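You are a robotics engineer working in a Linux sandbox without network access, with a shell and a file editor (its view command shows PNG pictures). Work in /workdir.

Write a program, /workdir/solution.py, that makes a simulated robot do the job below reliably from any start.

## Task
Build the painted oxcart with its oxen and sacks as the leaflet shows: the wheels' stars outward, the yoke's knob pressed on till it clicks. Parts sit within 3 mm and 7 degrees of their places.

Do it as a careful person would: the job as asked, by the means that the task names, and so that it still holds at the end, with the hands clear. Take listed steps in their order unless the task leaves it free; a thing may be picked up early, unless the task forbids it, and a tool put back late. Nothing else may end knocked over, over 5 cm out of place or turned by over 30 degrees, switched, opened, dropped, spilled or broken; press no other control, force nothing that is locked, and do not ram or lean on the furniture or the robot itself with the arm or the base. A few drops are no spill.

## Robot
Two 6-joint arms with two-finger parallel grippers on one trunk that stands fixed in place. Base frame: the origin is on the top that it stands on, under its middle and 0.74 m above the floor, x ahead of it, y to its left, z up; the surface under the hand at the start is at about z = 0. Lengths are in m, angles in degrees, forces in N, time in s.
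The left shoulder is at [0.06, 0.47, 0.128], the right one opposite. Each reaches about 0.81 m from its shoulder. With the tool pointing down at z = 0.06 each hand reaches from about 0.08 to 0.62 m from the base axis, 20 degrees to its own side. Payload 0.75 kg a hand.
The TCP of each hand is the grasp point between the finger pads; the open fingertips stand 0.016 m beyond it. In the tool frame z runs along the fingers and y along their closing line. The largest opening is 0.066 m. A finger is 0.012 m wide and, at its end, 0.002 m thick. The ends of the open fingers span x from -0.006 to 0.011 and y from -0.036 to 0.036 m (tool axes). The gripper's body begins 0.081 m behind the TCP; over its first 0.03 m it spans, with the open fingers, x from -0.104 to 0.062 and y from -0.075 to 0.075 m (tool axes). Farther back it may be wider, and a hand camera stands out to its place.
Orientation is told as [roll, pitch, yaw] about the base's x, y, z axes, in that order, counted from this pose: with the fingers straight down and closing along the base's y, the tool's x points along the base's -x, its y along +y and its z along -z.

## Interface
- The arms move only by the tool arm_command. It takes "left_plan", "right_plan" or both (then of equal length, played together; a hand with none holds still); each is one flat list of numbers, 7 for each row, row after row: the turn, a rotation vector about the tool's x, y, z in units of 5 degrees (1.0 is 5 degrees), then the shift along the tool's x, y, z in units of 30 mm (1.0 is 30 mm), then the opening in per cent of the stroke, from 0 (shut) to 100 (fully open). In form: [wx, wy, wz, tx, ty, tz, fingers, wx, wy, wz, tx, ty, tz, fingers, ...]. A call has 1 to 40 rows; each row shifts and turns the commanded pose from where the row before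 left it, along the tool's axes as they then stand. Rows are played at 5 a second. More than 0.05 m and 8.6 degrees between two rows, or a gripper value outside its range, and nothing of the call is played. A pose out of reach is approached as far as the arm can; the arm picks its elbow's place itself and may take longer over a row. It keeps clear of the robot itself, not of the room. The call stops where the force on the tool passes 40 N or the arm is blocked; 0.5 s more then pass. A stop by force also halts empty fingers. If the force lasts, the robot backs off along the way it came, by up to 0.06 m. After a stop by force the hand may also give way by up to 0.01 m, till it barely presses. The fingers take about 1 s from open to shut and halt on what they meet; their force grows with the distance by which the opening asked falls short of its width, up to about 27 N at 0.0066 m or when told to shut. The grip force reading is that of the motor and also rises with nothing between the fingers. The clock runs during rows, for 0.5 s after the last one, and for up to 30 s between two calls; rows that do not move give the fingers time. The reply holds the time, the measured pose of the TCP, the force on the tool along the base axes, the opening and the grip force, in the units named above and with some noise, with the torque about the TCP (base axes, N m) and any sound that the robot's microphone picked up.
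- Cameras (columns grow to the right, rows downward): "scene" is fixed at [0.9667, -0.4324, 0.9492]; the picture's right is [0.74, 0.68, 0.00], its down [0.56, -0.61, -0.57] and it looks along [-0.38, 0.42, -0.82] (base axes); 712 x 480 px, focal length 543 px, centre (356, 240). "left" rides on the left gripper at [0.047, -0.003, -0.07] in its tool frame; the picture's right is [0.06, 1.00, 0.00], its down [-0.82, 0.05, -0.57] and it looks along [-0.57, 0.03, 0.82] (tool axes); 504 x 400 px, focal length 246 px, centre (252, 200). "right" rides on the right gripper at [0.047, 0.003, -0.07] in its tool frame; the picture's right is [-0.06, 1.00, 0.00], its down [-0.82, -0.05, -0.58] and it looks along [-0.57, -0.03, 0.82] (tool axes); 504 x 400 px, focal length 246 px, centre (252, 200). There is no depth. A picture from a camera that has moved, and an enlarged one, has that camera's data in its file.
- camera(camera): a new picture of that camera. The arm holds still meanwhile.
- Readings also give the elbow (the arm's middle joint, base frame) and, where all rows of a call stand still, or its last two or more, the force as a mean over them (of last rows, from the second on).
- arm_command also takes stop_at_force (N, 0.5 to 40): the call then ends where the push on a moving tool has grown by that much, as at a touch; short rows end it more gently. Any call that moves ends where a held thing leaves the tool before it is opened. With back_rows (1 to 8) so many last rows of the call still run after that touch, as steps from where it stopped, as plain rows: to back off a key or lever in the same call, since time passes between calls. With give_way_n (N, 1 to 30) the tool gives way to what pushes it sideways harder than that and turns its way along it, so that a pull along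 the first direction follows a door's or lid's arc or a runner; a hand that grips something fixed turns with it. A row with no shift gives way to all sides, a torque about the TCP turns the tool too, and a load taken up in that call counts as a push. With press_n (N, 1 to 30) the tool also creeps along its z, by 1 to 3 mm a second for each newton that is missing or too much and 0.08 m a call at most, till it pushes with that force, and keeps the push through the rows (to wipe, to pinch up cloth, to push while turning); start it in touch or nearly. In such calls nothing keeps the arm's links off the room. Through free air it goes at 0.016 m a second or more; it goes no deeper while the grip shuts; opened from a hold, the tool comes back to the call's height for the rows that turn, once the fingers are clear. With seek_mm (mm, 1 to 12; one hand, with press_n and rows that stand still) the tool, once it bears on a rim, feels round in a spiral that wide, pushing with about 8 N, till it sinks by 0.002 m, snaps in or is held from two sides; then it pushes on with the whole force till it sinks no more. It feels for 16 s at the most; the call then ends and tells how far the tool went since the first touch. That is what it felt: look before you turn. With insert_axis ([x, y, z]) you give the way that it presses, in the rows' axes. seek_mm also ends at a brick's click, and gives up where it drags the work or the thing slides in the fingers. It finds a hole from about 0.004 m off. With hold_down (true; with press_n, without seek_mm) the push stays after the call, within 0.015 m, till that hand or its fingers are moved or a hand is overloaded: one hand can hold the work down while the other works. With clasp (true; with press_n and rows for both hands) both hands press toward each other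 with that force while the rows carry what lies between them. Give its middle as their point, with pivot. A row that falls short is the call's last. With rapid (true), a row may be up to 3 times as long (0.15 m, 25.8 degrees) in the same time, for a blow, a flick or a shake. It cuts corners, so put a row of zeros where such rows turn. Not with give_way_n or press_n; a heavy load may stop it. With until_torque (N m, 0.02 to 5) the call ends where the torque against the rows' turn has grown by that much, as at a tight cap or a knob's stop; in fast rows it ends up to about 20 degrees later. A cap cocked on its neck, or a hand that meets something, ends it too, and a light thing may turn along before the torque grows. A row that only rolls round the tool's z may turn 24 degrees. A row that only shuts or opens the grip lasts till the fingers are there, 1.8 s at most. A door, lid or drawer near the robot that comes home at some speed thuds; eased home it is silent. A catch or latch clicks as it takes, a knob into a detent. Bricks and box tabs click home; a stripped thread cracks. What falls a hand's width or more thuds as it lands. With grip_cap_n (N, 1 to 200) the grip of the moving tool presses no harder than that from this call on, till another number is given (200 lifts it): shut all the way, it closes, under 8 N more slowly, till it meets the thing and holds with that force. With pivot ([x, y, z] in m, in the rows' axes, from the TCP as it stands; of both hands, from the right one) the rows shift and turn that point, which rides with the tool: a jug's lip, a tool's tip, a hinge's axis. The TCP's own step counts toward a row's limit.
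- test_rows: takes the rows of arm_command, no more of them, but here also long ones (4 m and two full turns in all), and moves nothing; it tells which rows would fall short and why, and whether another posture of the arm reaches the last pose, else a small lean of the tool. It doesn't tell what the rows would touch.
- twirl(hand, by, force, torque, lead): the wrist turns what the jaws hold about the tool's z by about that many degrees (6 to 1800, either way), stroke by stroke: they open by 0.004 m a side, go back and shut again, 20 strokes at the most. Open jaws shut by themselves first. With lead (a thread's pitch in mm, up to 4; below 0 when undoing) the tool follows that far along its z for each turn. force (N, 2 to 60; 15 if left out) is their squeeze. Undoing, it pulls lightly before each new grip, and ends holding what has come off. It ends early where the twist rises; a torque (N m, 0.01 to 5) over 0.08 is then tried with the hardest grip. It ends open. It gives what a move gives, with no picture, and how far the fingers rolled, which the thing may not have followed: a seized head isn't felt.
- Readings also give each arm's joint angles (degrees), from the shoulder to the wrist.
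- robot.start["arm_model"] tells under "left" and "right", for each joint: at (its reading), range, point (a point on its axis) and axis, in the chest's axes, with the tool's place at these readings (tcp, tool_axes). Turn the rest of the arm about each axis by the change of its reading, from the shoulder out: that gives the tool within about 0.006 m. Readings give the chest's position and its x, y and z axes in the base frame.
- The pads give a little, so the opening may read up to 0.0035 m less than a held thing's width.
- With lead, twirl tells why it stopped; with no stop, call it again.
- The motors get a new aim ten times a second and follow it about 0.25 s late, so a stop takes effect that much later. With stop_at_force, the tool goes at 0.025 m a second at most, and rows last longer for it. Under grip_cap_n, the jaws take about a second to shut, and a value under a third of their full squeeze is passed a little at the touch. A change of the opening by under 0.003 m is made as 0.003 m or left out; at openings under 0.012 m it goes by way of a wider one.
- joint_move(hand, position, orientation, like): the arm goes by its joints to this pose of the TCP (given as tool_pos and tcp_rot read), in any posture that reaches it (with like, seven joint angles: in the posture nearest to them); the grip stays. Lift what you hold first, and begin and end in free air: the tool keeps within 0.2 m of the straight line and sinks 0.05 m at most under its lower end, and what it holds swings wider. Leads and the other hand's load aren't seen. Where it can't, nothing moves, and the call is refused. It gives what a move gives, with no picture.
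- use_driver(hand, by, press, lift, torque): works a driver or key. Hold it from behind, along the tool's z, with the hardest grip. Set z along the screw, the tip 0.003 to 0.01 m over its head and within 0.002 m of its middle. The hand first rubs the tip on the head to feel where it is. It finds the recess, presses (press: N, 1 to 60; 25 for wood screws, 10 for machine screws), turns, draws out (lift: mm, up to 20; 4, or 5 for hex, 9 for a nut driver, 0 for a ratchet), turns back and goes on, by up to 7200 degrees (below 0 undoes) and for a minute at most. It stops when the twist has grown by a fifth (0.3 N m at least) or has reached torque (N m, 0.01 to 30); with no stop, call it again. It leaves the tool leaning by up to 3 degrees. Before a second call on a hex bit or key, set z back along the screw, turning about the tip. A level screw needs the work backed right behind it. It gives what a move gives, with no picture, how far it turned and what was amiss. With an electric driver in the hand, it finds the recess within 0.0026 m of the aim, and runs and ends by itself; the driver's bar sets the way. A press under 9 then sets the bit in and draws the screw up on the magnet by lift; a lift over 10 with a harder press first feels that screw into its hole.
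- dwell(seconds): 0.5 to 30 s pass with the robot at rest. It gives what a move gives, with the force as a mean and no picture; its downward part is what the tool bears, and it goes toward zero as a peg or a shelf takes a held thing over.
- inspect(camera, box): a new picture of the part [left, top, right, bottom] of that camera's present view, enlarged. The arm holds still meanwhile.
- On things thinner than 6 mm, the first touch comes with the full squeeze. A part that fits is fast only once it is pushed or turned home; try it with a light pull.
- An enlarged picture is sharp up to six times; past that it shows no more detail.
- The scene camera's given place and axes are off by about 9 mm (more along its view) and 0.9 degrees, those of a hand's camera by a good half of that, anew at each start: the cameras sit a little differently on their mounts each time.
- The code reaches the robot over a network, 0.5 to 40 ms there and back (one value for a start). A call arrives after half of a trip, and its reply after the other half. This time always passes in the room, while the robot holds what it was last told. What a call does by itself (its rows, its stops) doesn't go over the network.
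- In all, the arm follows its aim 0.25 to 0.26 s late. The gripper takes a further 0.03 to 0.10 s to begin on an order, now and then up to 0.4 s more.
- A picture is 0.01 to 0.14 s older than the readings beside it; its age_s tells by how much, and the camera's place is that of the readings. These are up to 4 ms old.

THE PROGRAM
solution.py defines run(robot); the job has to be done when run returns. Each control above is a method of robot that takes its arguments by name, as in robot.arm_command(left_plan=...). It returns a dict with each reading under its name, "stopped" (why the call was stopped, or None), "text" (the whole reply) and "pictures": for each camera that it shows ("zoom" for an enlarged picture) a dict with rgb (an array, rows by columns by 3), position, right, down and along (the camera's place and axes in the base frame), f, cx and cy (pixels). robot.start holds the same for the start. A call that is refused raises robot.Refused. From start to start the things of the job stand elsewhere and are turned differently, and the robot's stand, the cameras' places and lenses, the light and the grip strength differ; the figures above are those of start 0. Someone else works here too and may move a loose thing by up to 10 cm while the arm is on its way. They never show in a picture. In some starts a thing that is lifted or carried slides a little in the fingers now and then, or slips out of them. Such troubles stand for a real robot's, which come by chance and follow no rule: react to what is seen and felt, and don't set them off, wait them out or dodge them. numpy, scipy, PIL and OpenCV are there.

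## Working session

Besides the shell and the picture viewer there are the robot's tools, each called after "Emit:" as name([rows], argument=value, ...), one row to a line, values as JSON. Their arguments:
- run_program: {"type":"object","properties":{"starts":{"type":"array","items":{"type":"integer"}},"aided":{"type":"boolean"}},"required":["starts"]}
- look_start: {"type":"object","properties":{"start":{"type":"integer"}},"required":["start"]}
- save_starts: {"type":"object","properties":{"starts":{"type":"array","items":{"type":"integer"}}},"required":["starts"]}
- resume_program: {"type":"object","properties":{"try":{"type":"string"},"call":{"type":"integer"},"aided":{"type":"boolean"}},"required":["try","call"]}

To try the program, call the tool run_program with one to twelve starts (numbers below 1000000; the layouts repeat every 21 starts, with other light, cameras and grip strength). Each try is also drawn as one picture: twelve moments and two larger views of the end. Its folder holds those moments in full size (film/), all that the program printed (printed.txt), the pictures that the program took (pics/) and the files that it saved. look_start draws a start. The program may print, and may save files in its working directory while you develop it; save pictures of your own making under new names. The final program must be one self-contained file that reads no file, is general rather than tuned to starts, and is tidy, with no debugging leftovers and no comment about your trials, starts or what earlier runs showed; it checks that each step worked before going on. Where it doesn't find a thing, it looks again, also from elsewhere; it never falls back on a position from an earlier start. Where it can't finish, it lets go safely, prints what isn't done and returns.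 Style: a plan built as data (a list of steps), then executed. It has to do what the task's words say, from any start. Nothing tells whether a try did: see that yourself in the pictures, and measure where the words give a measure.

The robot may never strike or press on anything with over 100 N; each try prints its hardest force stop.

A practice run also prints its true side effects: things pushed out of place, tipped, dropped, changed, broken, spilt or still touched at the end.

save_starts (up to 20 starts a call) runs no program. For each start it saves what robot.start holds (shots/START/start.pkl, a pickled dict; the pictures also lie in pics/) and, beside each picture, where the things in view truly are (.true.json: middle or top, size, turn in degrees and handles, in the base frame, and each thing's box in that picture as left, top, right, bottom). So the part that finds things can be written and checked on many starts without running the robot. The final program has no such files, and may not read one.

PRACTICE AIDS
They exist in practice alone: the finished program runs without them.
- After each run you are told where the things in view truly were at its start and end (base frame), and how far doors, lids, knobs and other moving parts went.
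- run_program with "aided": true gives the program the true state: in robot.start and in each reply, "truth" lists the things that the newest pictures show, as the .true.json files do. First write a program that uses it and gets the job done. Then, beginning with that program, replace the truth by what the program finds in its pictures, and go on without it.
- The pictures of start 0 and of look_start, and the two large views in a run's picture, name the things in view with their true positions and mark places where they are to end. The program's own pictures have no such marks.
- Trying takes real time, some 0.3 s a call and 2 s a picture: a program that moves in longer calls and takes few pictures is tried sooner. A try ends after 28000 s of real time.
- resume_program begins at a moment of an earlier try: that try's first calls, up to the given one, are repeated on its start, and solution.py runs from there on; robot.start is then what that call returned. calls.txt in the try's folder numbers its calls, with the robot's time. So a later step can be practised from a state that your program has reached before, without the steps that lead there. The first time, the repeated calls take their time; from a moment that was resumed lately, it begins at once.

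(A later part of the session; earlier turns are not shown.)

Emit:
run_program(starts=[21,24,26,28,29,30,31,32,33,34,36,39], aided=true)

```text
start 21: the program ran to its end; ended at 2199 s after 2272 calls; force stops 0; side effects: none; picture: runs/036_start21/film.png
truly, at the start (base frame, m): oxcart bed middle [0.479, 0.026, 0.056], turned 89.0 degrees; oxcart wheel middle [0.415, -0.358, 0.061], turned -89.0 degrees; linchpin middle [0.392, -0.241, 0.025], turned 144.0 degrees; grooved stake middle [0.52, -0.295, 0.045], turned 90.0 degrees; grooved stake middle [0.52, -0.235, 0.045], turned 90.0 degrees; cart side middle [0.415, -0.285, 0.034], turned -180.0 degrees; cart gate middle [0.375, -0.185, 0.04], turned 90.0 degrees; toy coffee sack middle [0.535, -0.181, 0.044], turned 7.0 degrees; white ox middle [0.651, -0.147, 0.05], turned 1.0 degrees; oxcart wheel middle [0.427, 0.467, 0.061], turned -91.0 degrees; linchpin middle [0.413, 0.316, 0.025], turned 91.0 degrees; grooved stake middle [0.528, 0.398, 0.045], turned 87.0 degrees; grooved stake middle [0.525, 0.338, 0.045], turned 87.0 degrees; cart side middle [0.423, 0.394, 0.034], turned 177.0 degrees; cart gate middle [0.377, 0.296, 0.04], turned 87.0 degrees; toy coffee sack middle [0.417, 0.157, 0.023], turned -178.0 degrees
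truly, at the end (base frame, m): oxcart bed middle [0.425, 0.017, 0.056], turned 91.0 degrees; oxcart wheel middle [0.351, -0.048, 0.069], turned -179.0 degrees; grooved stake middle [0.409, -0.024, 0.112], turned -179.0 degrees; grooved stake middle [0.293, -0.025, 0.112], turned -179.0 degrees; cart side middle [0.351, -0.024, 0.116], turned 0.0 degrees; cart gate middle [0.292, 0.015, 0.122], turned 91.0 degrees; toy coffee sack middle [0.325, 0.015, 0.126], turned 42.0 degrees; white ox middle [0.514, -0.022, 0.057], turned 91.0 degrees; oxcart wheel middle [0.349, 0.079, 0.069], turned 1.0 degrees; linchpin middle [0.349, 0.095, 0.074], turned 6.0 degrees; grooved stake middle [0.408, 0.057, 0.112], turned 1.0 degrees; grooved stake middle [0.292, 0.055, 0.112], turned 90.0 degrees; cart side middle [0.35, 0.056, 0.116], turned -180.0 degrees; cart gate middle [0.409, 0.016, 0.122], turned 91.0 degrees; toy coffee sack middle [0.375, 0.016, 0.126], turned 126.0 degrees; black ox middle [0.513, 0.058, 0.057], turned 90.0 degrees
The oxcart is built.

start 24: the program ran to its end; ended at 2190 s after 2319 calls; force stops 0; side effects: none; picture: runs/036_start24/film.png
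truly, at the start (base frame, m): oxcart bed middle [0.505, -0.018, 0.056], turned 91.0 degrees; oxcart wheel middle [0.415, -0.408, 0.061], turned -91.0 degrees; linchpin middle [0.339, -0.376, 0.015], turned 36.0 degrees; grooved stake middle [0.52, -0.345, 0.045], turned 90.0 degrees; grooved stake middle [0.52, -0.285, 0.045], turned 90.0 degrees; cart side middle [0.415, -0.335, 0.034], turned -180.0 degrees; cart gate middle [0.375, -0.235, 0.04], turned 90.0 degrees; toy coffee sack middle [0.469, -0.178, 0.044], turned 6.0 degrees; white ox middle [0.569, -0.187, 0.05], turned -130.0 degrees; oxcart wheel middle [0.434, 0.414, 0.061], turned -92.0 degrees; linchpin middle [0.451, 0.23, 0.025], turned -103.0 degrees; grooved stake middle [0.535, 0.345, 0.045], turned 87.0 degrees; grooved stake middle [0.532, 0.285, 0.045], turned 87.0 degrees; cart side middle [0.43, 0.341, 0.034], turned 177.0 degrees; cart gate middle [0.384, 0.243, 0.04], turned 87.0 degrees; toy coffee sack middle [0.612, 0.288, 0.044], turned -93.0 degrees
truly, at the end (base frame, m): oxcart bed middle [0.414, -0.013, 0.056], turned 85.0 degrees; oxcart wheel middle [0.334, -0.071, 0.069], turned -5.0 degrees; linchpin middle [0.332, -0.087, 0.074], turned 102.0 degrees; grooved stake middle [0.393, -0.052, 0.112], turned 175.0 degrees; grooved stake middle [0.278, -0.043, 0.112], turned 175.0 degrees; cart side middle [0.336, -0.047, 0.116], turned 176.0 degrees; cart gate middle [0.397, -0.012, 0.122], turned 85.0 degrees; toy coffee sack middle [0.364, -0.01, 0.126], turned 39.0 degrees; white ox middle [0.499, -0.06, 0.057], turned 85.0 degrees; oxcart wheel middle [0.344, 0.056, 0.068], turned -5.0 degrees; linchpin middle [0.345, 0.072, 0.074], turned -156.0 degrees; grooved stake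 middle [0.284, 0.037, 0.112], turned -4.0 degrees; grooved stake middle [0.4, 0.028, 0.112], turned -5.0 degrees; cart side middle [0.342, 0.032, 0.116], turned 175.0 degrees; cart gate middle [0.282, -0.003, 0.122], turned 85.0 degrees; toy coffee sack middle [0.311, -0.006, 0.126], turned -142.0 degrees
Not done: black ox, yoke, knob.

start 26: the program ran to its end; ended at 2843 s after 3209 calls; force stops 1, the hardest at 40 N; side effects: cart ox1 on the floor; picture: runs/036_start26/film.png
truly, at the start (base frame, m): oxcart bed middle [0.478, 0.019, 0.056], turned -96.0 degrees; oxcart wheel middle [0.351, -0.388, 0.061], turned -101.0 degrees; linchpin middle [0.436, -0.378, 0.025], turned 76.0 degrees; grooved stake middle [0.464, -0.341, 0.045], turned 81.0 degrees; grooved stake middle [0.473, -0.282, 0.045], turned 81.0 degrees; cart side middle [0.362, -0.315, 0.034], turned 171.0 degrees; cart gate middle [0.338, -0.21, 0.04], turned 81.0 degrees; toy coffee sack middle [0.425, -0.209, 0.044], turned 131.0 degrees; white ox middle [0.528, -0.181, 0.05], turned -158.0 degrees; oxcart wheel middle [0.415, 0.409, 0.061], turned -90.0 degrees; linchpin middle [0.602, 0.414, 0.025], turned 118.0 degrees; grooved stake middle [0.52, 0.345, 0.045], turned 90.0 degrees; grooved stake middle [0.52, 0.285, 0.045], turned 90.0 degrees; cart side middle [0.415, 0.335, 0.034], turned 180.0 degrees; cart gate middle [0.375, 0.235, 0.04], turned 90.0 degrees; toy coffee sack middle [0.499, 0.185, 0.044], turned 67.0 degrees
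truly, at the end (base frame, m): oxcart bed middle [0.43, 0.031, 0.056], turned -77.0 degrees; oxcart wheel middle [0.518, -0.014, 0.068], turned -167.0 degrees; linchpin middle [0.521, -0.029, 0.074], turned 41.0 degrees; grooved stake middle [0.569, 0.023, 0.112], turned 103.0 degrees; grooved stake middle [0.456, -0.004, 0.112], turned -167.0 degrees; cart side middle [0.511, 0.01, 0.116], turned 13.0 degrees; cart gate middle [0.446, 0.036, 0.122], turned 102.0 degrees; toy coffee sack middle [0.475, 0.044, 0.126], turned 46.0 degrees; white ox middle [0.336, 0.049, 0.057], turned -77.0 degrees; oxcart wheel middle [0.489, 0.11, 0.068], turned 13.0 degrees; linchpin middle [0.485, 0.126, 0.074], turned 25.0 degrees; grooved stake middle [0.55, 0.101, 0.112], turned 103.0 degrees; grooved stake middle [0.438, 0.074, 0.112], turned 13.0 degrees; cart side middle [0.494, 0.087, 0.116], turned 13.0 degrees; cart gate middle [0.559, 0.062, 0.122], turned -77.0 degrees; toy coffee sack middle [0.527, 0.055, 0.126], turned -132.0 degrees
le "solution.py", line 2281, in keep_at
    if DEV["tr"]: self.troubled = True; DEV["troubles"] = DEV.get("troubles", 0) + 1; assert DEV["troubles"] < 12; continue  # dev
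                                                                                             ^^^^^^^^^^^^^^^^^^^^
AssertionError

start 28: the program ran to its end; ended at 2157 s after 2248 calls; force stops 0; side effects: none; picture: runs/036_start28/film.png
truly, at the start (base frame, m): oxcart bed middle [0.489, 0.018, 0.056], turned 88.0 degrees; oxcart wheel middle [0.411, -0.418, 0.061], turned -87.0 degrees; linchpin middle [0.544, -0.337, 0.025], turned 61.0 degrees; grooved stake middle [0.512, -0.349, 0.045], turned 93.0 degrees; grooved stake middle [0.509, -0.289, 0.045], turned 93.0 degrees; cart side middle [0.407, -0.345, 0.034], turned -177.0 degrees; cart gate middle [0.361, -0.247, 0.04], turned 93.0 degrees; toy coffee sack middle [0.427, -0.207, 0.044], turned -43.0 degrees; white ox middle [0.609, -0.178, 0.05], turned -166.0 degrees; oxcart wheel middle [0.407, 0.387, 0.061], turned -85.0 degrees; linchpin middle [0.612, 0.387, 0.025], turned -145.0 degrees; grooved stake middle [0.519, 0.337, 0.045], turned 97.0 degrees; grooved stake middle [0.526, 0.278, 0.045], turned 97.0 degrees; cart side middle [0.416, 0.314, 0.034], turned -173.0 degrees; cart gate middle [0.389, 0.21, 0.04], turned 97.0 degrees; toy coffee sack middle [0.626, 0.292, 0.044], turned 18.0 degrees
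truly, at the end (base frame, m): oxcart bed middle [0.42, 0.002, 0.056], turned 93.0 degrees; oxcart wheel middle [0.349, -0.065, 0.069], turned -177.0 degrees; grooved stake middle [0.405, -0.039, 0.112], turned -177.0 degrees; grooved stake middle [0.289, -0.045, 0.112], turned -177.0 degrees; cart side middle [0.347, -0.042, 0.116], turned -177.0 degrees; cart gate middle [0.287, -0.006, 0.122], turned 93.0 degrees; toy coffee sack middle [0.32, -0.002, 0.126], turned -21.0 degrees; white ox middle [0.512, -0.033, 0.058], turned 93.0 degrees; oxcart wheel middle [0.342, 0.062, 0.068], turned -177.0 degrees; linchpin middle [0.341, 0.078, 0.074], turned 132.0 degrees; grooved stake middle [0.401, 0.042, 0.112], turned 5.0 degrees; grooved stake middle [0.285, 0.035, 0.112], turned 3.0 degrees; cart side middle [0.342, 0.038, 0.116], turned -177.0 degrees; cart gate middle [0.403, 0.001, 0.122], turned 94.0 degrees; toy coffee sack middle [0.372, -0.003, 0.126], turned -3.0 degrees; black ox middle [0.506, 0.047, 0.057], turned 93.0 degrees
The oxcart is built.

start 29: the program ran to its end; ended at 2435 s after 2605 calls; force stops 0; side effects: none; picture: runs/036_start29/film.png
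truly, at the start (base frame, m): oxcart bed middle [0.435, 0.067, 0.056], turned -91.0 degrees; oxcart wheel middle [0.369, -0.356, 0.061], turned -93.0 degrees; grooved stake middle [0.473, -0.292, 0.045], turned 90.0 degrees; grooved stake middle [0.473, -0.232, 0.045], turned 90.0 degrees; cart side middle [0.368, -0.283, 0.034], turned -180.0 degrees; cart gate middle [0.327, -0.183, 0.04], turned 90.0 degrees; toy coffee sack middle [0.408, -0.21, 0.044], turned 103.0 degrees; white ox middle [0.504, -0.117, 0.05], turned 31.0 degrees; oxcart wheel middle [0.364, 0.459, 0.061], turned -87.0 degrees; linchpin middle [0.415, 0.495, 0.015], turned -20.0 degrees; grooved stake middle [0.47, 0.397, 0.045], turned 91.0 degrees; grooved stake middle [0.471, 0.337, 0.045], turned 91.0 degrees; cart side middle [0.365, 0.385, 0.034], turned -179.0 degrees; cart gate middle [0.327, 0.285, 0.04], turned 91.0 degrees; toy coffee sack middle [0.419, 0.215, 0.044], turned -59.0 degrees; black ox middle [0.54, 0.264, 0.05], turned 91.0 degrees
truly, at the end (base frame, m): oxcart bed middle [0.416, 0.018, 0.056], turned -77.0 degrees; oxcart wheel middle [0.503, -0.027, 0.068], turned -167.0 degrees; linchpin middle [0.507, -0.043, 0.074], turned 114.0 degrees; grooved stake middle [0.562, 0.004, 0.12], turned 102.0 degrees; grooved stake middle [0.441, -0.017, 0.112], turned -167.0 degrees; cart side middle [0.497, -0.006, 0.116], turned 11.0 degrees; cart gate middle [0.432, 0.022, 0.122], turned -78.0 degrees; toy coffee sack middle [0.46, 0.033, 0.126], turned -80.0 degrees; white ox middle [0.321, 0.038, 0.057], turned -78.0 degrees; oxcart wheel middle [0.475, 0.097, 0.068], turned 13.0 degrees; linchpin middle [0.472, 0.113, 0.074], turned -111.0 degrees; grooved stake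 middle [0.424, 0.061, 0.112], turned 13.0 degrees; grooved stake middle [0.536, 0.087, 0.112], turned 103.0 degrees; cart side middle [0.48, 0.074, 0.116], turned 13.0 degrees; cart gate middle [0.545, 0.048, 0.122], turned -77.0 degrees; toy coffee sack middle [0.511, 0.044, 0.126], turned 71.0 degrees
The oxcart is built.

start 30: the program ran to its end; ended at 2096 s after 2197 calls; force stops 0; side effects: none; picture: runs/036_start30/film.png
truly, at the start (base frame, m): oxcart bed middle [0.532, -0.032, 0.056], turned 88.0 degrees; oxcart wheel middle [0.437, -0.399, 0.061], turned -95.0 degrees; linchpin middle [0.385, -0.358, 0.025], turned 88.0 degrees; grooved stake middle [0.547, -0.344, 0.045], turned 85.0 degrees; grooved stake middle [0.552, -0.284, 0.045], turned 85.0 degrees; cart side middle [0.443, -0.326, 0.034], turned 175.0 degrees; cart gate middle [0.411, -0.223, 0.04], turned 85.0 degrees; toy coffee sack middle [0.475, -0.246, 0.044], turned 118.0 degrees; white ox middle [0.655, -0.268, 0.05], turned -17.0 degrees; oxcart wheel middle [0.465, 0.409, 0.061], turned -88.0 degrees; grooved stake middle [0.57, 0.345, 0.045], turned 90.0 degrees; grooved stake middle [0.57, 0.285, 0.045], turned 90.0 degrees; cart side middle [0.465, 0.335, 0.034], turned -180.0 degrees; cart gate middle [0.425, 0.235, 0.04], turned 90.0 degrees; toy coffee sack middle [0.499, 0.209, 0.044], turned 128.0 degrees; black ox middle [0.642, 0.188, 0.05], turned 126.0 degrees
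truly, at the end (base frame, m): oxcart bed middle [0.454, 0.006, 0.056], turned 86.0 degrees; oxcart wheel middle [0.374, -0.052, 0.069], turned -4.0 degrees; linchpin middle [0.373, -0.068, 0.074], turned 120.0 degrees; grooved stake middle [0.434, -0.033, 0.112], turned 176.0 degrees; grooved stake middle [0.319, -0.024, 0.112], turned 176.0 degrees; cart side middle [0.377, -0.028, 0.116], turned 176.0 degrees; cart gate middle [0.437, 0.008, 0.122], turned 86.0 degrees; toy coffee sack middle [0.408, 0.006, 0.126], turned 157.0 degrees; white ox middle [0.538, -0.04, 0.057], turned 86.0 degrees; oxcart wheel middle [0.384, 0.077, 0.068], turned -4.0 degrees; grooved stake middle [0.325, 0.056, 0.112], turned -4.0 degrees; grooved stake middle [0.44, 0.047, 0.112], turned 86.0 degrees; cart side middle [0.382, 0.052, 0.116], turned -5.0 degrees; cart gate middle [0.322, 0.017, 0.122], turned 86.0 degrees; toy coffee sack middle [0.359, 0.009, 0.126], turned 85.0 degrees; black ox middle [0.544, 0.039, 0.057], turned 86.0 degrees
The oxcart is built.

start 31: the program ran to its end; ended at 3208 s after 3586 calls; force stops 4, the hardest at 44 N; side effects: none; picture: runs/036_start31/film.png
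truly, at the start (base frame, m): oxcart bed middle [0.498, -0.014, 0.056], turned 93.0 degrees; oxcart wheel middle [0.39, -0.385, 0.061], turned -99.0 degrees; linchpin middle [0.477, -0.283, 0.025], turned 109.0 degrees; grooved stake middle [0.503, -0.339, 0.045], turned 81.0 degrees; grooved stake middle [0.513, -0.28, 0.045], turned 81.0 degrees; cart side middle [0.401, -0.313, 0.034], turned 171.0 degrees; cart gate middle [0.377, -0.208, 0.04], turned 81.0 degrees; toy coffee sack middle [0.491, -0.165, 0.044], turned 16.0 degrees; white ox middle [0.609, -0.204, 0.05], turned -134.0 degrees; oxcart wheel middle [0.411, 0.383, 0.061], turned -91.0 degrees; linchpin middle [0.58, 0.413, 0.025], turned -127.0 degrees; grooved stake middle [0.517, 0.322, 0.045], turned 91.0 degrees; grooved stake middle [0.518, 0.262, 0.045], turned 91.0 degrees; cart side middle [0.412, 0.31, 0.034], turned -179.0 degrees; cart gate middle [0.374, 0.209, 0.04], turned 91.0 degrees; toy coffee sack middle [0.638, 0.381, 0.044], turned 4.0 degrees
truly, at the end (base frame, m): oxcart bed middle [0.407, -0.061, 0.056], turned 82.0 degrees; oxcart wheel middle [0.324, -0.114, 0.068], turned 172.0 degrees; linchpin middle [0.322, -0.13, 0.074], turned 161.0 degrees; grooved stake middle [0.385, -0.098, 0.112], turned 172.0 degrees; grooved stake middle [0.27, -0.082, 0.112], turned 172.0 degrees; cart side middle [0.328, -0.09, 0.116], turned -8.0 degrees; cart gate middle [0.276, -0.042, 0.122], turned 82.0 degrees; toy coffee sack middle [0.312, -0.039, 0.126], turned 15.0 degrees; white ox middle [0.488, -0.112, 0.057], turned 82.0 degrees; oxcart wheel middle [0.342, 0.015, 0.068], turned 172.0 degrees; linchpin middle [0.344, 0.029, 0.074], turned 144.0 degrees; grooved stake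 middle [0.396, -0.019, 0.112], turned -8.0 degrees; grooved stake middle [0.281, -0.003, 0.112], turned -8.0 degrees; cart side middle [0.339, -0.01, 0.116], turned 172.0 degrees; cart gate middle [0.391, -0.058, 0.122], turned 82.0 degrees; toy coffee sack middle [0.364, -0.046, 0.126], turned -73.0 degrees
le "solution.py", line 2281, in keep_at
    if DEV["tr"]: self.troubled = True; DEV["troubles"] = DEV.get("troubles", 0) + 1; assert DEV["troubles"] < 12; continue  # dev
                                                                                             ^^^^^^^^^^^^^^^^^^^^
AssertionError

start 32: the program ran to its end; ended at 2293 s after 2234 calls; force stops 0; side effects: none; picture: runs/036_start32/film.png
truly, at the start (base frame, m): oxcart bed middle [0.553, 0.109, 0.056], turned 92.0 degrees; oxcart wheel middle [0.465, -0.309, 0.061], turned -90.0 degrees; linchpin middle [0.386, -0.221, 0.015], turned 179.0 degrees; grooved stake middle [0.57, -0.245, 0.045], turned 90.0 degrees; grooved stake middle [0.57, -0.185, 0.045], turned 90.0 degrees; cart side middle [0.465, -0.235, 0.034], turned -180.0 degrees; cart gate middle [0.425, -0.135, 0.04], turned 90.0 degrees; toy coffee sack middle [0.566, -0.07, 0.044], turned 127.0 degrees; white ox middle [0.689, -0.103, 0.05], turned 178.0 degrees; oxcart wheel middle [0.473, 0.488, 0.061], turned -86.0 degrees; linchpin middle [0.468, 0.317, 0.025], turned -99.0 degrees; grooved stake middle [0.581, 0.43, 0.045], turned 93.0 degrees; grooved stake middle [0.584, 0.37, 0.045], turned 93.0 degrees; cart side middle [0.477, 0.415, 0.034], turned -177.0 degrees; cart gate middle [0.442, 0.313, 0.04], turned 93.0 degrees; toy coffee sack middle [0.494, 0.25, 0.044], turned -89.0 degrees
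truly, at the end (base frame, m): oxcart bed middle [0.455, 0.001, 0.056], turned 82.0 degrees; oxcart wheel middle [0.372, -0.052, 0.068], turned 172.0 degrees; grooved stake middle [0.318, -0.021, 0.112], turned 172.0 degrees; grooved stake middle [0.433, -0.036, 0.112], turned 172.0 degrees; cart side middle [0.376, -0.028, 0.116], turned 172.0 degrees; cart gate middle [0.324, 0.019, 0.122], turned 82.0 degrees; toy coffee sack middle [0.354, 0.015, 0.126], turned 127.0 degrees; white ox middle [0.538, -0.05, 0.057], turned 82.0 degrees; oxcart wheel middle [0.389, 0.076, 0.068], turned 172.0 degrees; linchpin middle [0.392, 0.09, 0.074], turned -33.0 degrees; grooved stake middle [0.444, 0.043, 0.112], turned 82.0 degrees; grooved stake middle [0.329, 0.058, 0.112], turned -8.0 degrees; cart side middle [0.387, 0.051, 0.116], turned 172.0 degrees; cart gate middle [0.438, 0.004, 0.122], turned -98.0 degrees; toy coffee sack middle [0.408, 0.007, 0.126], turned -134.0 degrees; black ox middle [0.547, 0.028, 0.057], turned 82.0 degrees
The oxcart is built.

start 33: the program ran to its end; ended at 2012 s after 2174 calls; force stops 1, the hardest at 40 N; side effects: none; picture: runs/036_start33/film.png
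truly, at the start (base frame, m): oxcart bed middle [0.498, 0.082, 0.056], turned 91.0 degrees; oxcart wheel middle [0.391, -0.352, 0.061], turned -95.0 degrees; linchpin middle [0.496, -0.356, 0.027], turned 86.0 degrees; grooved stake middle [0.501, -0.297, 0.045], turned 86.0 degrees; grooved stake middle [0.505, -0.237, 0.045], turned 86.0 degrees; cart side middle [0.397, -0.279, 0.034], turned 176.0 degrees; cart gate middle [0.364, -0.176, 0.04], turned 86.0 degrees; toy coffee sack middle [0.445, -0.202, 0.044], turned 72.0 degrees; white ox middle [0.583, -0.137, 0.05], turned -9.0 degrees; oxcart wheel middle [0.387, 0.455, 0.061], turned -76.0 degrees; linchpin middle [0.585, 0.498, 0.025], turned -118.0 degrees; grooved stake middle [0.504, 0.419, 0.045], turned 104.0 degrees; grooved stake middle [0.518, 0.36, 0.045], turned 104.0 degrees; cart side middle [0.405, 0.384, 0.034], turned -166.0 degrees; cart gate middle [0.39, 0.277, 0.04], turned 104.0 degrees; toy coffee sack middle [0.532, 0.191, 0.025], turned -56.0 degrees
truly, at the end (base frame, m): oxcart bed middle [0.409, 0.028, 0.056], turned 91.0 degrees; oxcart wheel middle [0.336, -0.038, 0.068], turned -179.0 degrees; linchpin middle [0.337, -0.054, 0.074], turned -177.0 degrees; grooved stake middle [0.394, -0.012, 0.112], turned -178.0 degrees; grooved stake middle [0.278, -0.015, 0.112], turned -180.0 degrees; cart side middle [0.335, -0.014, 0.116], turned -178.0 degrees; cart gate middle [0.277, 0.025, 0.122], turned 92.0 degrees; toy coffee sack middle [0.308, 0.026, 0.126], turned 134.0 degrees; white ox middle [0.499, -0.009, 0.057], turned 92.0 degrees; oxcart wheel middle [0.333, 0.091, 0.068], turned -178.0 degrees; grooved stake middle [0.391, 0.068, 0.112], turned 2.0 degrees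; grooved stake middle [0.276, 0.065, 0.112], turned 1.0 degrees; cart side middle [0.334, 0.066, 0.116], turned -179.0 degrees; cart gate middle [0.392, 0.028, 0.122], turned 92.0 degrees; toy coffee sack middle [0.361, 0.025, 0.126], turned -31.0 degrees; black ox middle [0.496, 0.07, 0.057], turned 91.0 degrees
The oxcart is built.

start 34: the program ran to its end; ended at 3090 s after 3645 calls; force stops 0; side effects: cart ox1 on the floor; picture: runs/036_start34/film.png
truly, at the start (base frame, m): oxcart bed middle [0.525, 0.039, 0.056], turned -108.0 degrees; oxcart wheel middle [0.465, -0.359, 0.061], turned -91.0 degrees; grooved stake middle [0.57, -0.295, 0.045], turned 90.0 degrees; grooved stake middle [0.57, -0.235, 0.045], turned 90.0 degrees; cart side middle [0.465, -0.285, 0.034], turned -180.0 degrees; cart gate middle [0.425, -0.185, 0.04], turned 90.0 degrees; toy coffee sack middle [0.484, -0.217, 0.044], turned -137.0 degrees; white ox middle [0.662, -0.189, 0.05], turned -87.0 degrees; oxcart wheel middle [0.465, 0.459, 0.061], turned -92.0 degrees; linchpin middle [0.481, 0.207, 0.015], turned 156.0 degrees; grooved stake middle [0.57, 0.395, 0.045], turned 90.0 degrees; grooved stake middle [0.57, 0.335, 0.045], turned 90.0 degrees; cart side middle [0.465, 0.385, 0.034], turned 180.0 degrees; cart gate middle [0.425, 0.285, 0.04], turned 90.0 degrees; toy coffee sack middle [0.64, 0.44, 0.044], turned -69.0 degrees; black ox middle [0.701, 0.28, 0.05], turned -161.0 degrees
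truly, at the end (base frame, m): oxcart bed middle [0.459, 0.02, 0.056], turned -75.0 degrees; oxcart wheel middle [0.548, -0.021, 0.068], turned -165.0 degrees; linchpin middle [0.552, -0.037, 0.074], turned -44.0 degrees; grooved stake middle [0.485, -0.014, 0.112], turned -165.0 degrees; grooved stake middle [0.597, 0.017, 0.112], turned 105.0 degrees; cart side middle [0.54, 0.002, 0.116], turned -165.0 degrees; cart gate middle [0.474, 0.026, 0.122], turned 105.0 degrees; toy coffee sack middle [0.502, 0.037, 0.126], turned -176.0 degrees; white ox middle [0.363, 0.035, 0.057], turned -75.0 degrees; oxcart wheel middle [0.514, 0.102, 0.069], turned 15.0 degrees; linchpin middle [0.51, 0.117, 0.074], turned 27.0 degrees; grooved stake middle [0.576, 0.094, 0.112], turned -165.0 degrees; grooved stake middle [0.465, 0.064, 0.112], turned 105.0 degrees; cart side middle [0.521, 0.079, 0.116], turned 15.0 degrees; cart gate middle [0.586, 0.056, 0.122], turned -75.0 degrees; toy coffee sack middle [0.555, 0.05, 0.126], turned -69.0 degrees
le "solution.py", line 2281, in keep_at
    if DEV["tr"]: self.troubled = True; DEV["troubles"] = DEV.get("troubles", 0) + 1; assert DEV["troubles"] < 12; continue  # dev
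                                                                                             ^^^^^^^^^^^^^^^^^^^^
AssertionError

start 36: the program ran to its end; ended at 1784 s after 1970 calls; force stops 0; side effects: none; picture: runs/036_start36/film.png
truly, at the start (base frame, m): oxcart bed middle [0.494, 0.006, 0.056], turned 83.0 degrees; oxcart wheel middle [0.389, -0.397, 0.061], turned -98.0 degrees; linchpin middle [0.479, -0.306, 0.025], turned -92.0 degrees; grooved stake middle [0.502, -0.348, 0.045], turned 83.0 degrees; grooved stake middle [0.509, -0.288, 0.045], turned 83.0 degrees; cart side middle [0.399, -0.324, 0.034], turned 173.0 degrees; cart gate middle [0.372, -0.22, 0.04], turned 83.0 degrees; toy coffee sack middle [0.465, -0.213, 0.044], turned 92.0 degrees; white ox middle [0.628, -0.19, 0.05], turned 39.0 degrees; oxcart wheel middle [0.443, 0.398, 0.061], turned -90.0 degrees; linchpin middle [0.474, 0.437, 0.015], turned 43.0 degrees; grooved stake middle [0.548, 0.334, 0.045], turned 90.0 degrees; grooved stake middle [0.548, 0.274, 0.045], turned 90.0 degrees; cart side middle [0.443, 0.324, 0.034], turned 180.0 degrees; cart gate middle [0.403, 0.224, 0.04], turned 90.0 degrees; toy coffee sack middle [0.575, 0.21, 0.044], turned -14.0 degrees
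truly, at the end (base frame, m): oxcart bed middle [0.426, 0.018, 0.056], turned 95.0 degrees; oxcart wheel middle [0.357, -0.052, 0.068], turned -175.0 degrees; grooved stake middle [0.297, -0.033, 0.112], turned -177.0 degrees; grooved stake middle [0.413, -0.024, 0.112], turned -175.0 degrees; cart side middle [0.356, -0.028, 0.116], turned -176.0 degrees; cart gate middle [0.294, 0.008, 0.122], turned 94.0 degrees; toy coffee sack middle [0.326, 0.011, 0.126], turned 115.0 degrees; white ox middle [0.518, -0.015, 0.057], turned 95.0 degrees; oxcart wheel middle [0.346, 0.076, 0.069], turned -175.0 degrees; linchpin middle [0.346, 0.091, 0.074], turned -9.0 degrees; grooved stake middle [0.407, 0.056, 0.112], turned 5.0 degrees; grooved stake middle [0.291, 0.047, 0.112], turned 5.0 degrees; cart side middle [0.349, 0.052, 0.116], turned -176.0 degrees; cart gate middle [0.41, 0.016, 0.122], turned 94.0 degrees; toy coffee sack middle [0.381, 0.013, 0.126], turned -23.0 degrees; black ox middle [0.51, 0.064, 0.057], turned 94.0 degrees
The oxcart is built.

start 39: the program ran to its end; ended at 2463 s after 2702 calls; force stops 1, the hardest at 40 N; side effects: none; picture: runs/036_start39/film.png
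truly, at the start (base frame, m): oxcart bed middle [0.494, -0.004, 0.056], turned 85.0 degrees; oxcart wheel middle [0.38, -0.408, 0.061], turned -95.0 degrees; linchpin middle [0.484, -0.381, 0.025], turned -86.0 degrees; grooved stake middle [0.489, -0.351, 0.045], turned 86.0 degrees; grooved stake middle [0.493, -0.292, 0.045], turned 86.0 degrees; cart side middle [0.385, -0.335, 0.034], turned 176.0 degrees; cart gate middle [0.352, -0.232, 0.04], turned 86.0 degrees; toy coffee sack middle [0.416, -0.175, 0.044], turned 35.0 degrees; white ox middle [0.582, -0.214, 0.05], turned -63.0 degrees; oxcart wheel middle [0.408, 0.398, 0.061], turned -91.0 degrees; linchpin middle [0.566, 0.375, 0.025], turned 19.0 degrees; grooved stake middle [0.515, 0.337, 0.045], turned 92.0 degrees; grooved stake middle [0.516, 0.277, 0.045], turned 92.0 degrees; cart side middle [0.41, 0.324, 0.034], turned -178.0 degrees; cart gate middle [0.373, 0.223, 0.04], turned 92.0 degrees; toy coffee sack middle [0.618, 0.31, 0.044], turned 72.0 degrees
truly, at the end (base frame, m): oxcart bed middle [0.404, 0.002, 0.056], turned 89.0 degrees; oxcart wheel middle [0.329, -0.061, 0.069], turned 179.0 degrees; grooved stake middle [0.387, -0.038, 0.112], turned 179.0 degrees; grooved stake middle [0.271, -0.036, 0.112], turned -180.0 degrees; cart side middle [0.329, -0.037, 0.116], turned 179.0 degrees; cart gate middle [0.271, 0.005, 0.122], turned 90.0 degrees; toy coffee sack middle [0.302, 0.004, 0.126], turned 50.0 degrees; white ox middle [0.492, -0.038, 0.057], turned 90.0 degrees; oxcart wheel middle [0.33, 0.067, 0.069], turned 179.0 degrees; linchpin middle [0.33, 0.083, 0.074], turned -76.0 degrees; grooved stake middle [0.388, 0.042, 0.112], turned -1.0 degrees; grooved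 stake middle [0.272, 0.044, 0.112], turned -1.0 degrees; cart side middle [0.33, 0.043, 0.116], turned 179.0 degrees; cart gate middle [0.388, 0.002, 0.122], turned 89.0 degrees; toy coffee sack middle [0.358, 0.002, 0.126], turned 16.0 degrees; black ox middle [0.492, 0.041, 0.057], turned 89.0 degrees
The oxcart is built.
```

```bash
cd /workdir && wc -l src/*.py && cat S T G
```

```text
   173 src/a_geom.py
   171 src/b_shape.py
   182 src/c_parts.py
   180 src/d_see.py
   158 src/e_find.py
   172 src/f_arm.py
   182 src/g_plan.py
   325 src/h_shop.py
   301 src/i_move.py
   232 src/j_work.py
   230 src/k_run.py
    66 src/x_dev.py
  2372 total
#!/bin/sh
./py sm.py "$@" | sed 's/<[0-9]* L[0-9]* ! push \([a-z]*\)[^>]*>/<p\1>/g' | grep -v "GET [a-z ]* [LR] [0-9.]*:$" | cut -c1-${W:-260}
#!/bin/sh
W=${W:-330} ./S "$@" | grep -vE "PUT [a-z ]* [LR] [0-3]\.[0-9]*: (-?[0-9.]+ ){1,2}=> [0-5]d( -?[01]\.[0-9]){3}$" | grep -v "GET .*:$"
#!/bin/sh
# G run start from to [pattern]
awk -F'[][]' -v a=$3 -v b=$4 '{split($2,x," "); if (x[1]>=a && x[1]<=b) print}' runs/$(printf %03d $1)_start$2/out.txt | grep -E "${5:-.}" | sed 's/  */ /g' | cut -c1-${W:-170}
```

```bash
cd /workdir && ./T 36 24 26 34 | cut -c1-220 | head -120
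```

```text
== 036_start24
139 L21 PUT left wheel HAND L 8.4:
160 L24 PUT left wheel STOP black ox R 6.61: 0.4 => 0d -0.1 0.7 0.5 <pleaflet> <pbed> <pbed>
1167 L124 PUT front sack R 0.77: 0.4 0.9 => 2d 0.1 3.3 -0.1
1307 L139 PUT rear sack L 0.86: -0.4 => 1d 3.1 0.2 0.1
1373 L146 PUT rear sack R 3.54: -0.2 -0.0 -0.1 => 1d -0.2 -0.7 -0.2
1457 L155 PUT white ox STOP white ox R 5.12: 0.4 => 1d 1.2 0.8 0.4
1574 L169 PUT black ox STOP black ox R 8.27: 0.8 => 0d 0.3 0.6 0.8
1625 L176 PUT black ox L 5.01: 1.3 => 12d -1.2 -1.9 3.6
1683 L184 PUT black ox STOP black ox L 7.73: 0.2 => 0d 0.2 -0.3 0.3
1733 L191 PUT black ox STOP black ox L 7.78: 0.3 => 2d 2.2 0.4 -0.8
1783 L198 PUT black ox STOP black ox L 7.74: 0.7 => 0d -1.0 0.1 0.0
1832 L205 PUT black ox STOP black ox L 8.76: 0.3 => 1d 1.0 -0.0 -0.5
1878 L212 PUT black ox STOP black ox L 8.27: -0.2 => 1d -0.3 0.4 -1.3
1927 L219 PUT black ox STOP black ox L 8.07: 0.5 => 0d -0.2 0.4 0.8
1979 L226 PUT black ox STOP black ox L 8.39: -0.3 => 0d 0.8 -0.1 0.1
2030 L233 PUT black ox STOP black ox L 9.18: 0.5 => 0d 2.2 -0.8 -0.1
2082 L240 PUT black ox STOP black ox L 7.89: 1.4 => 0d 0.2 -1.8 0.3
2139 L247 PUT black ox STOP black ox L 8.22: 0.0 => 0d -0.1 -1.2 -0.6
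2190 L254 PUT black ox STOP black ox L 7.87: 0.3 => 0d 0.1 -0.3 0.1
2239 L261 PUT black ox STOP black ox L 8.23: 0.2 => 1d 0.6 -0.3 -2.0
2287 L268 PUT black ox STOP black ox L 8.97: 0.5 => 0d -0.5 0.8 0.2 <2319 L272 end 3832.86>
== 036_start26 <pleaflet> <pbed> <pbed> <pbed> <pbed> <pbed>
460 L43 PUT left linchpin R 2.12: 1.2 => 3d 0.6 -0.4 2.8
526 L51 PUT left linchpin R 3.63: -0.3 => 10d 0.7 -0.5 0.6
577 L57 PUT right linchpin L 1.98: 1.8 => 4d 0.6 -2.1 1.9
1013 L101 PUT right side L 1.37: <1014 L101 ! journey miss 15.52 1.53 [-0.04 1.82 -0.42 0.52 -0.23 0.29] [-0.15 -0.35 0> 1.8 => 1d -0.7 -0.5 1.1
1085 L109 PUT front gate R 1.33: 0.6 => 0d -0.2 1.4 0.2 <pbed>
1167 L115 GET rear gate L 3.88: <1186 L117 TROUBLE the left tray has been moved> <1191 L117 HEARD None ['heard: thud, thud']> <1196 L117 ! lost sack> <1197 L117 ! lost knob>
1204 L117 PUT rear gate L 1.68: <1208 L118 TROUBLE the gate can't be set in from this grip> <1213 L118 ! lost black ox>
1294 L123 PUT rear gate HAND L 20.53:
1319 L126 PUT rear gate HAND R 12.96:
1341 L129 PUT rear gate L 4.28: 52.0 3.6 => 2d -0.4 0.8 1.2
1495 L145 PUT rear sack L 1.63: 1.4 => 2d 0.4 2.2 1.1
1558 L152 PUT rear sack L 3.69: 1.5 => 1d 1.3 0.6 0.4 <pbed>
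1648 L160 PUT white ox R 3.7: 3.3 6.8 8.7 7.2 7.7 10.5 <1754 L168 HEARD stopped in row 3 (right hand): the force on the tool passed its limit> <1754 L168 TROUBLE the right arm was stopped: stopped in row 3 (right hand): 
1842 L173 PUT white ox STOP white ox R 6.2: <1844 L173 ! journey miss 32.43 3.84 [2.65 0.73 0.46 3.3 0.57 -0. ] [-2.05 -0.64 -0.35> <1844 L173 TROUBLE the right arm didn't get where it was sent>
1929 L178 PUT white ox STOP white ox R 6.6: 1.1 => 1d 0.5 0.5 0.8
1980 L185 PUT white ox R 1.97: 0.2 => 0d -0.7 0.5 0.5 <2017 L189 TROUBLE no black ox is to be seen> <2185 L199 TROUBLE no black ox is to be seen> <2246 L203 ! lost black ox> <2358 L210 TROUBLE no black ox is to be seen> 
== 036_start34 <pleaflet> <pleaflet> <pleaflet> <pbed> <pbed> <pbed> <pbed> <pleaflet> <pleaflet> <pbed>
486 L39 PUT right wheel L 0.98: 1.1 2.0 6.0 1.4 => 0d -0.4 -0.0 0.4
889 L79 PUT rear left stake R 1.22: 0.4 => 0d 0.1 -0.2 -0.3 <pbed>
980 L87 PUT rear right stake L 4.0: 3.0 => 1d 0.6 0.9 -0.8
1045 L94 PUT left side R 4.1: 2.5 => 1d -0.8 -0.4 1.1
1118 L102 PUT right side L 1.73: 10.2 15.0 19.8 1.6 => 1d -1.0 -0.8 1.4
1250 L114 PUT front gate R 1.89: 1.3 => 1d -0.2 1.1 0.2 <pbed>
1334 L120 GET rear gate L 5.03: <1350 L122 HEARD None ['heard: thud, thud']> <1353 L122 TROUBLE the left tray has been moved> <1358 L122 HEARD None ['heard: thud']> <1363 L122 ! lost black ox>
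1443 L127 PUT rear gate L 2.75: <1448 L128 TROUBLE the gate can't be set in from this grip> <1534 L133 ! lost sack> <1535 L133 ! lost knob>
1622 L138 PUT rear gate HAND L 21.03:
1646 L141 PUT rear gate HAND R 13.92:
1667 L144 PUT rear gate L 4.14: 0.9 => 2d -1.1 0.2 0.4
1882 L167 PUT rear sack HAND L 10.13:
1908 L170 PUT rear sack R 2.6: 0.3 1.0 1.3 => 1d -2.9 -2.6 0.2
1996 L179 PUT rear sack L 3.84: 1.5 1.1 => 0d -0.5 -0.1 1.0 <pbed>
2106 L188 PUT white ox R 1.53: -0.0 => 0d 0.2 0.6 0.3 <2151 L192 TROUBLE no black ox is to be seen> <2319 L202 TROUBLE no black ox is to be seen> <2487 L212 TROUBLE no black ox is to be seen> <2548 L216 ! lost black ox> 
```

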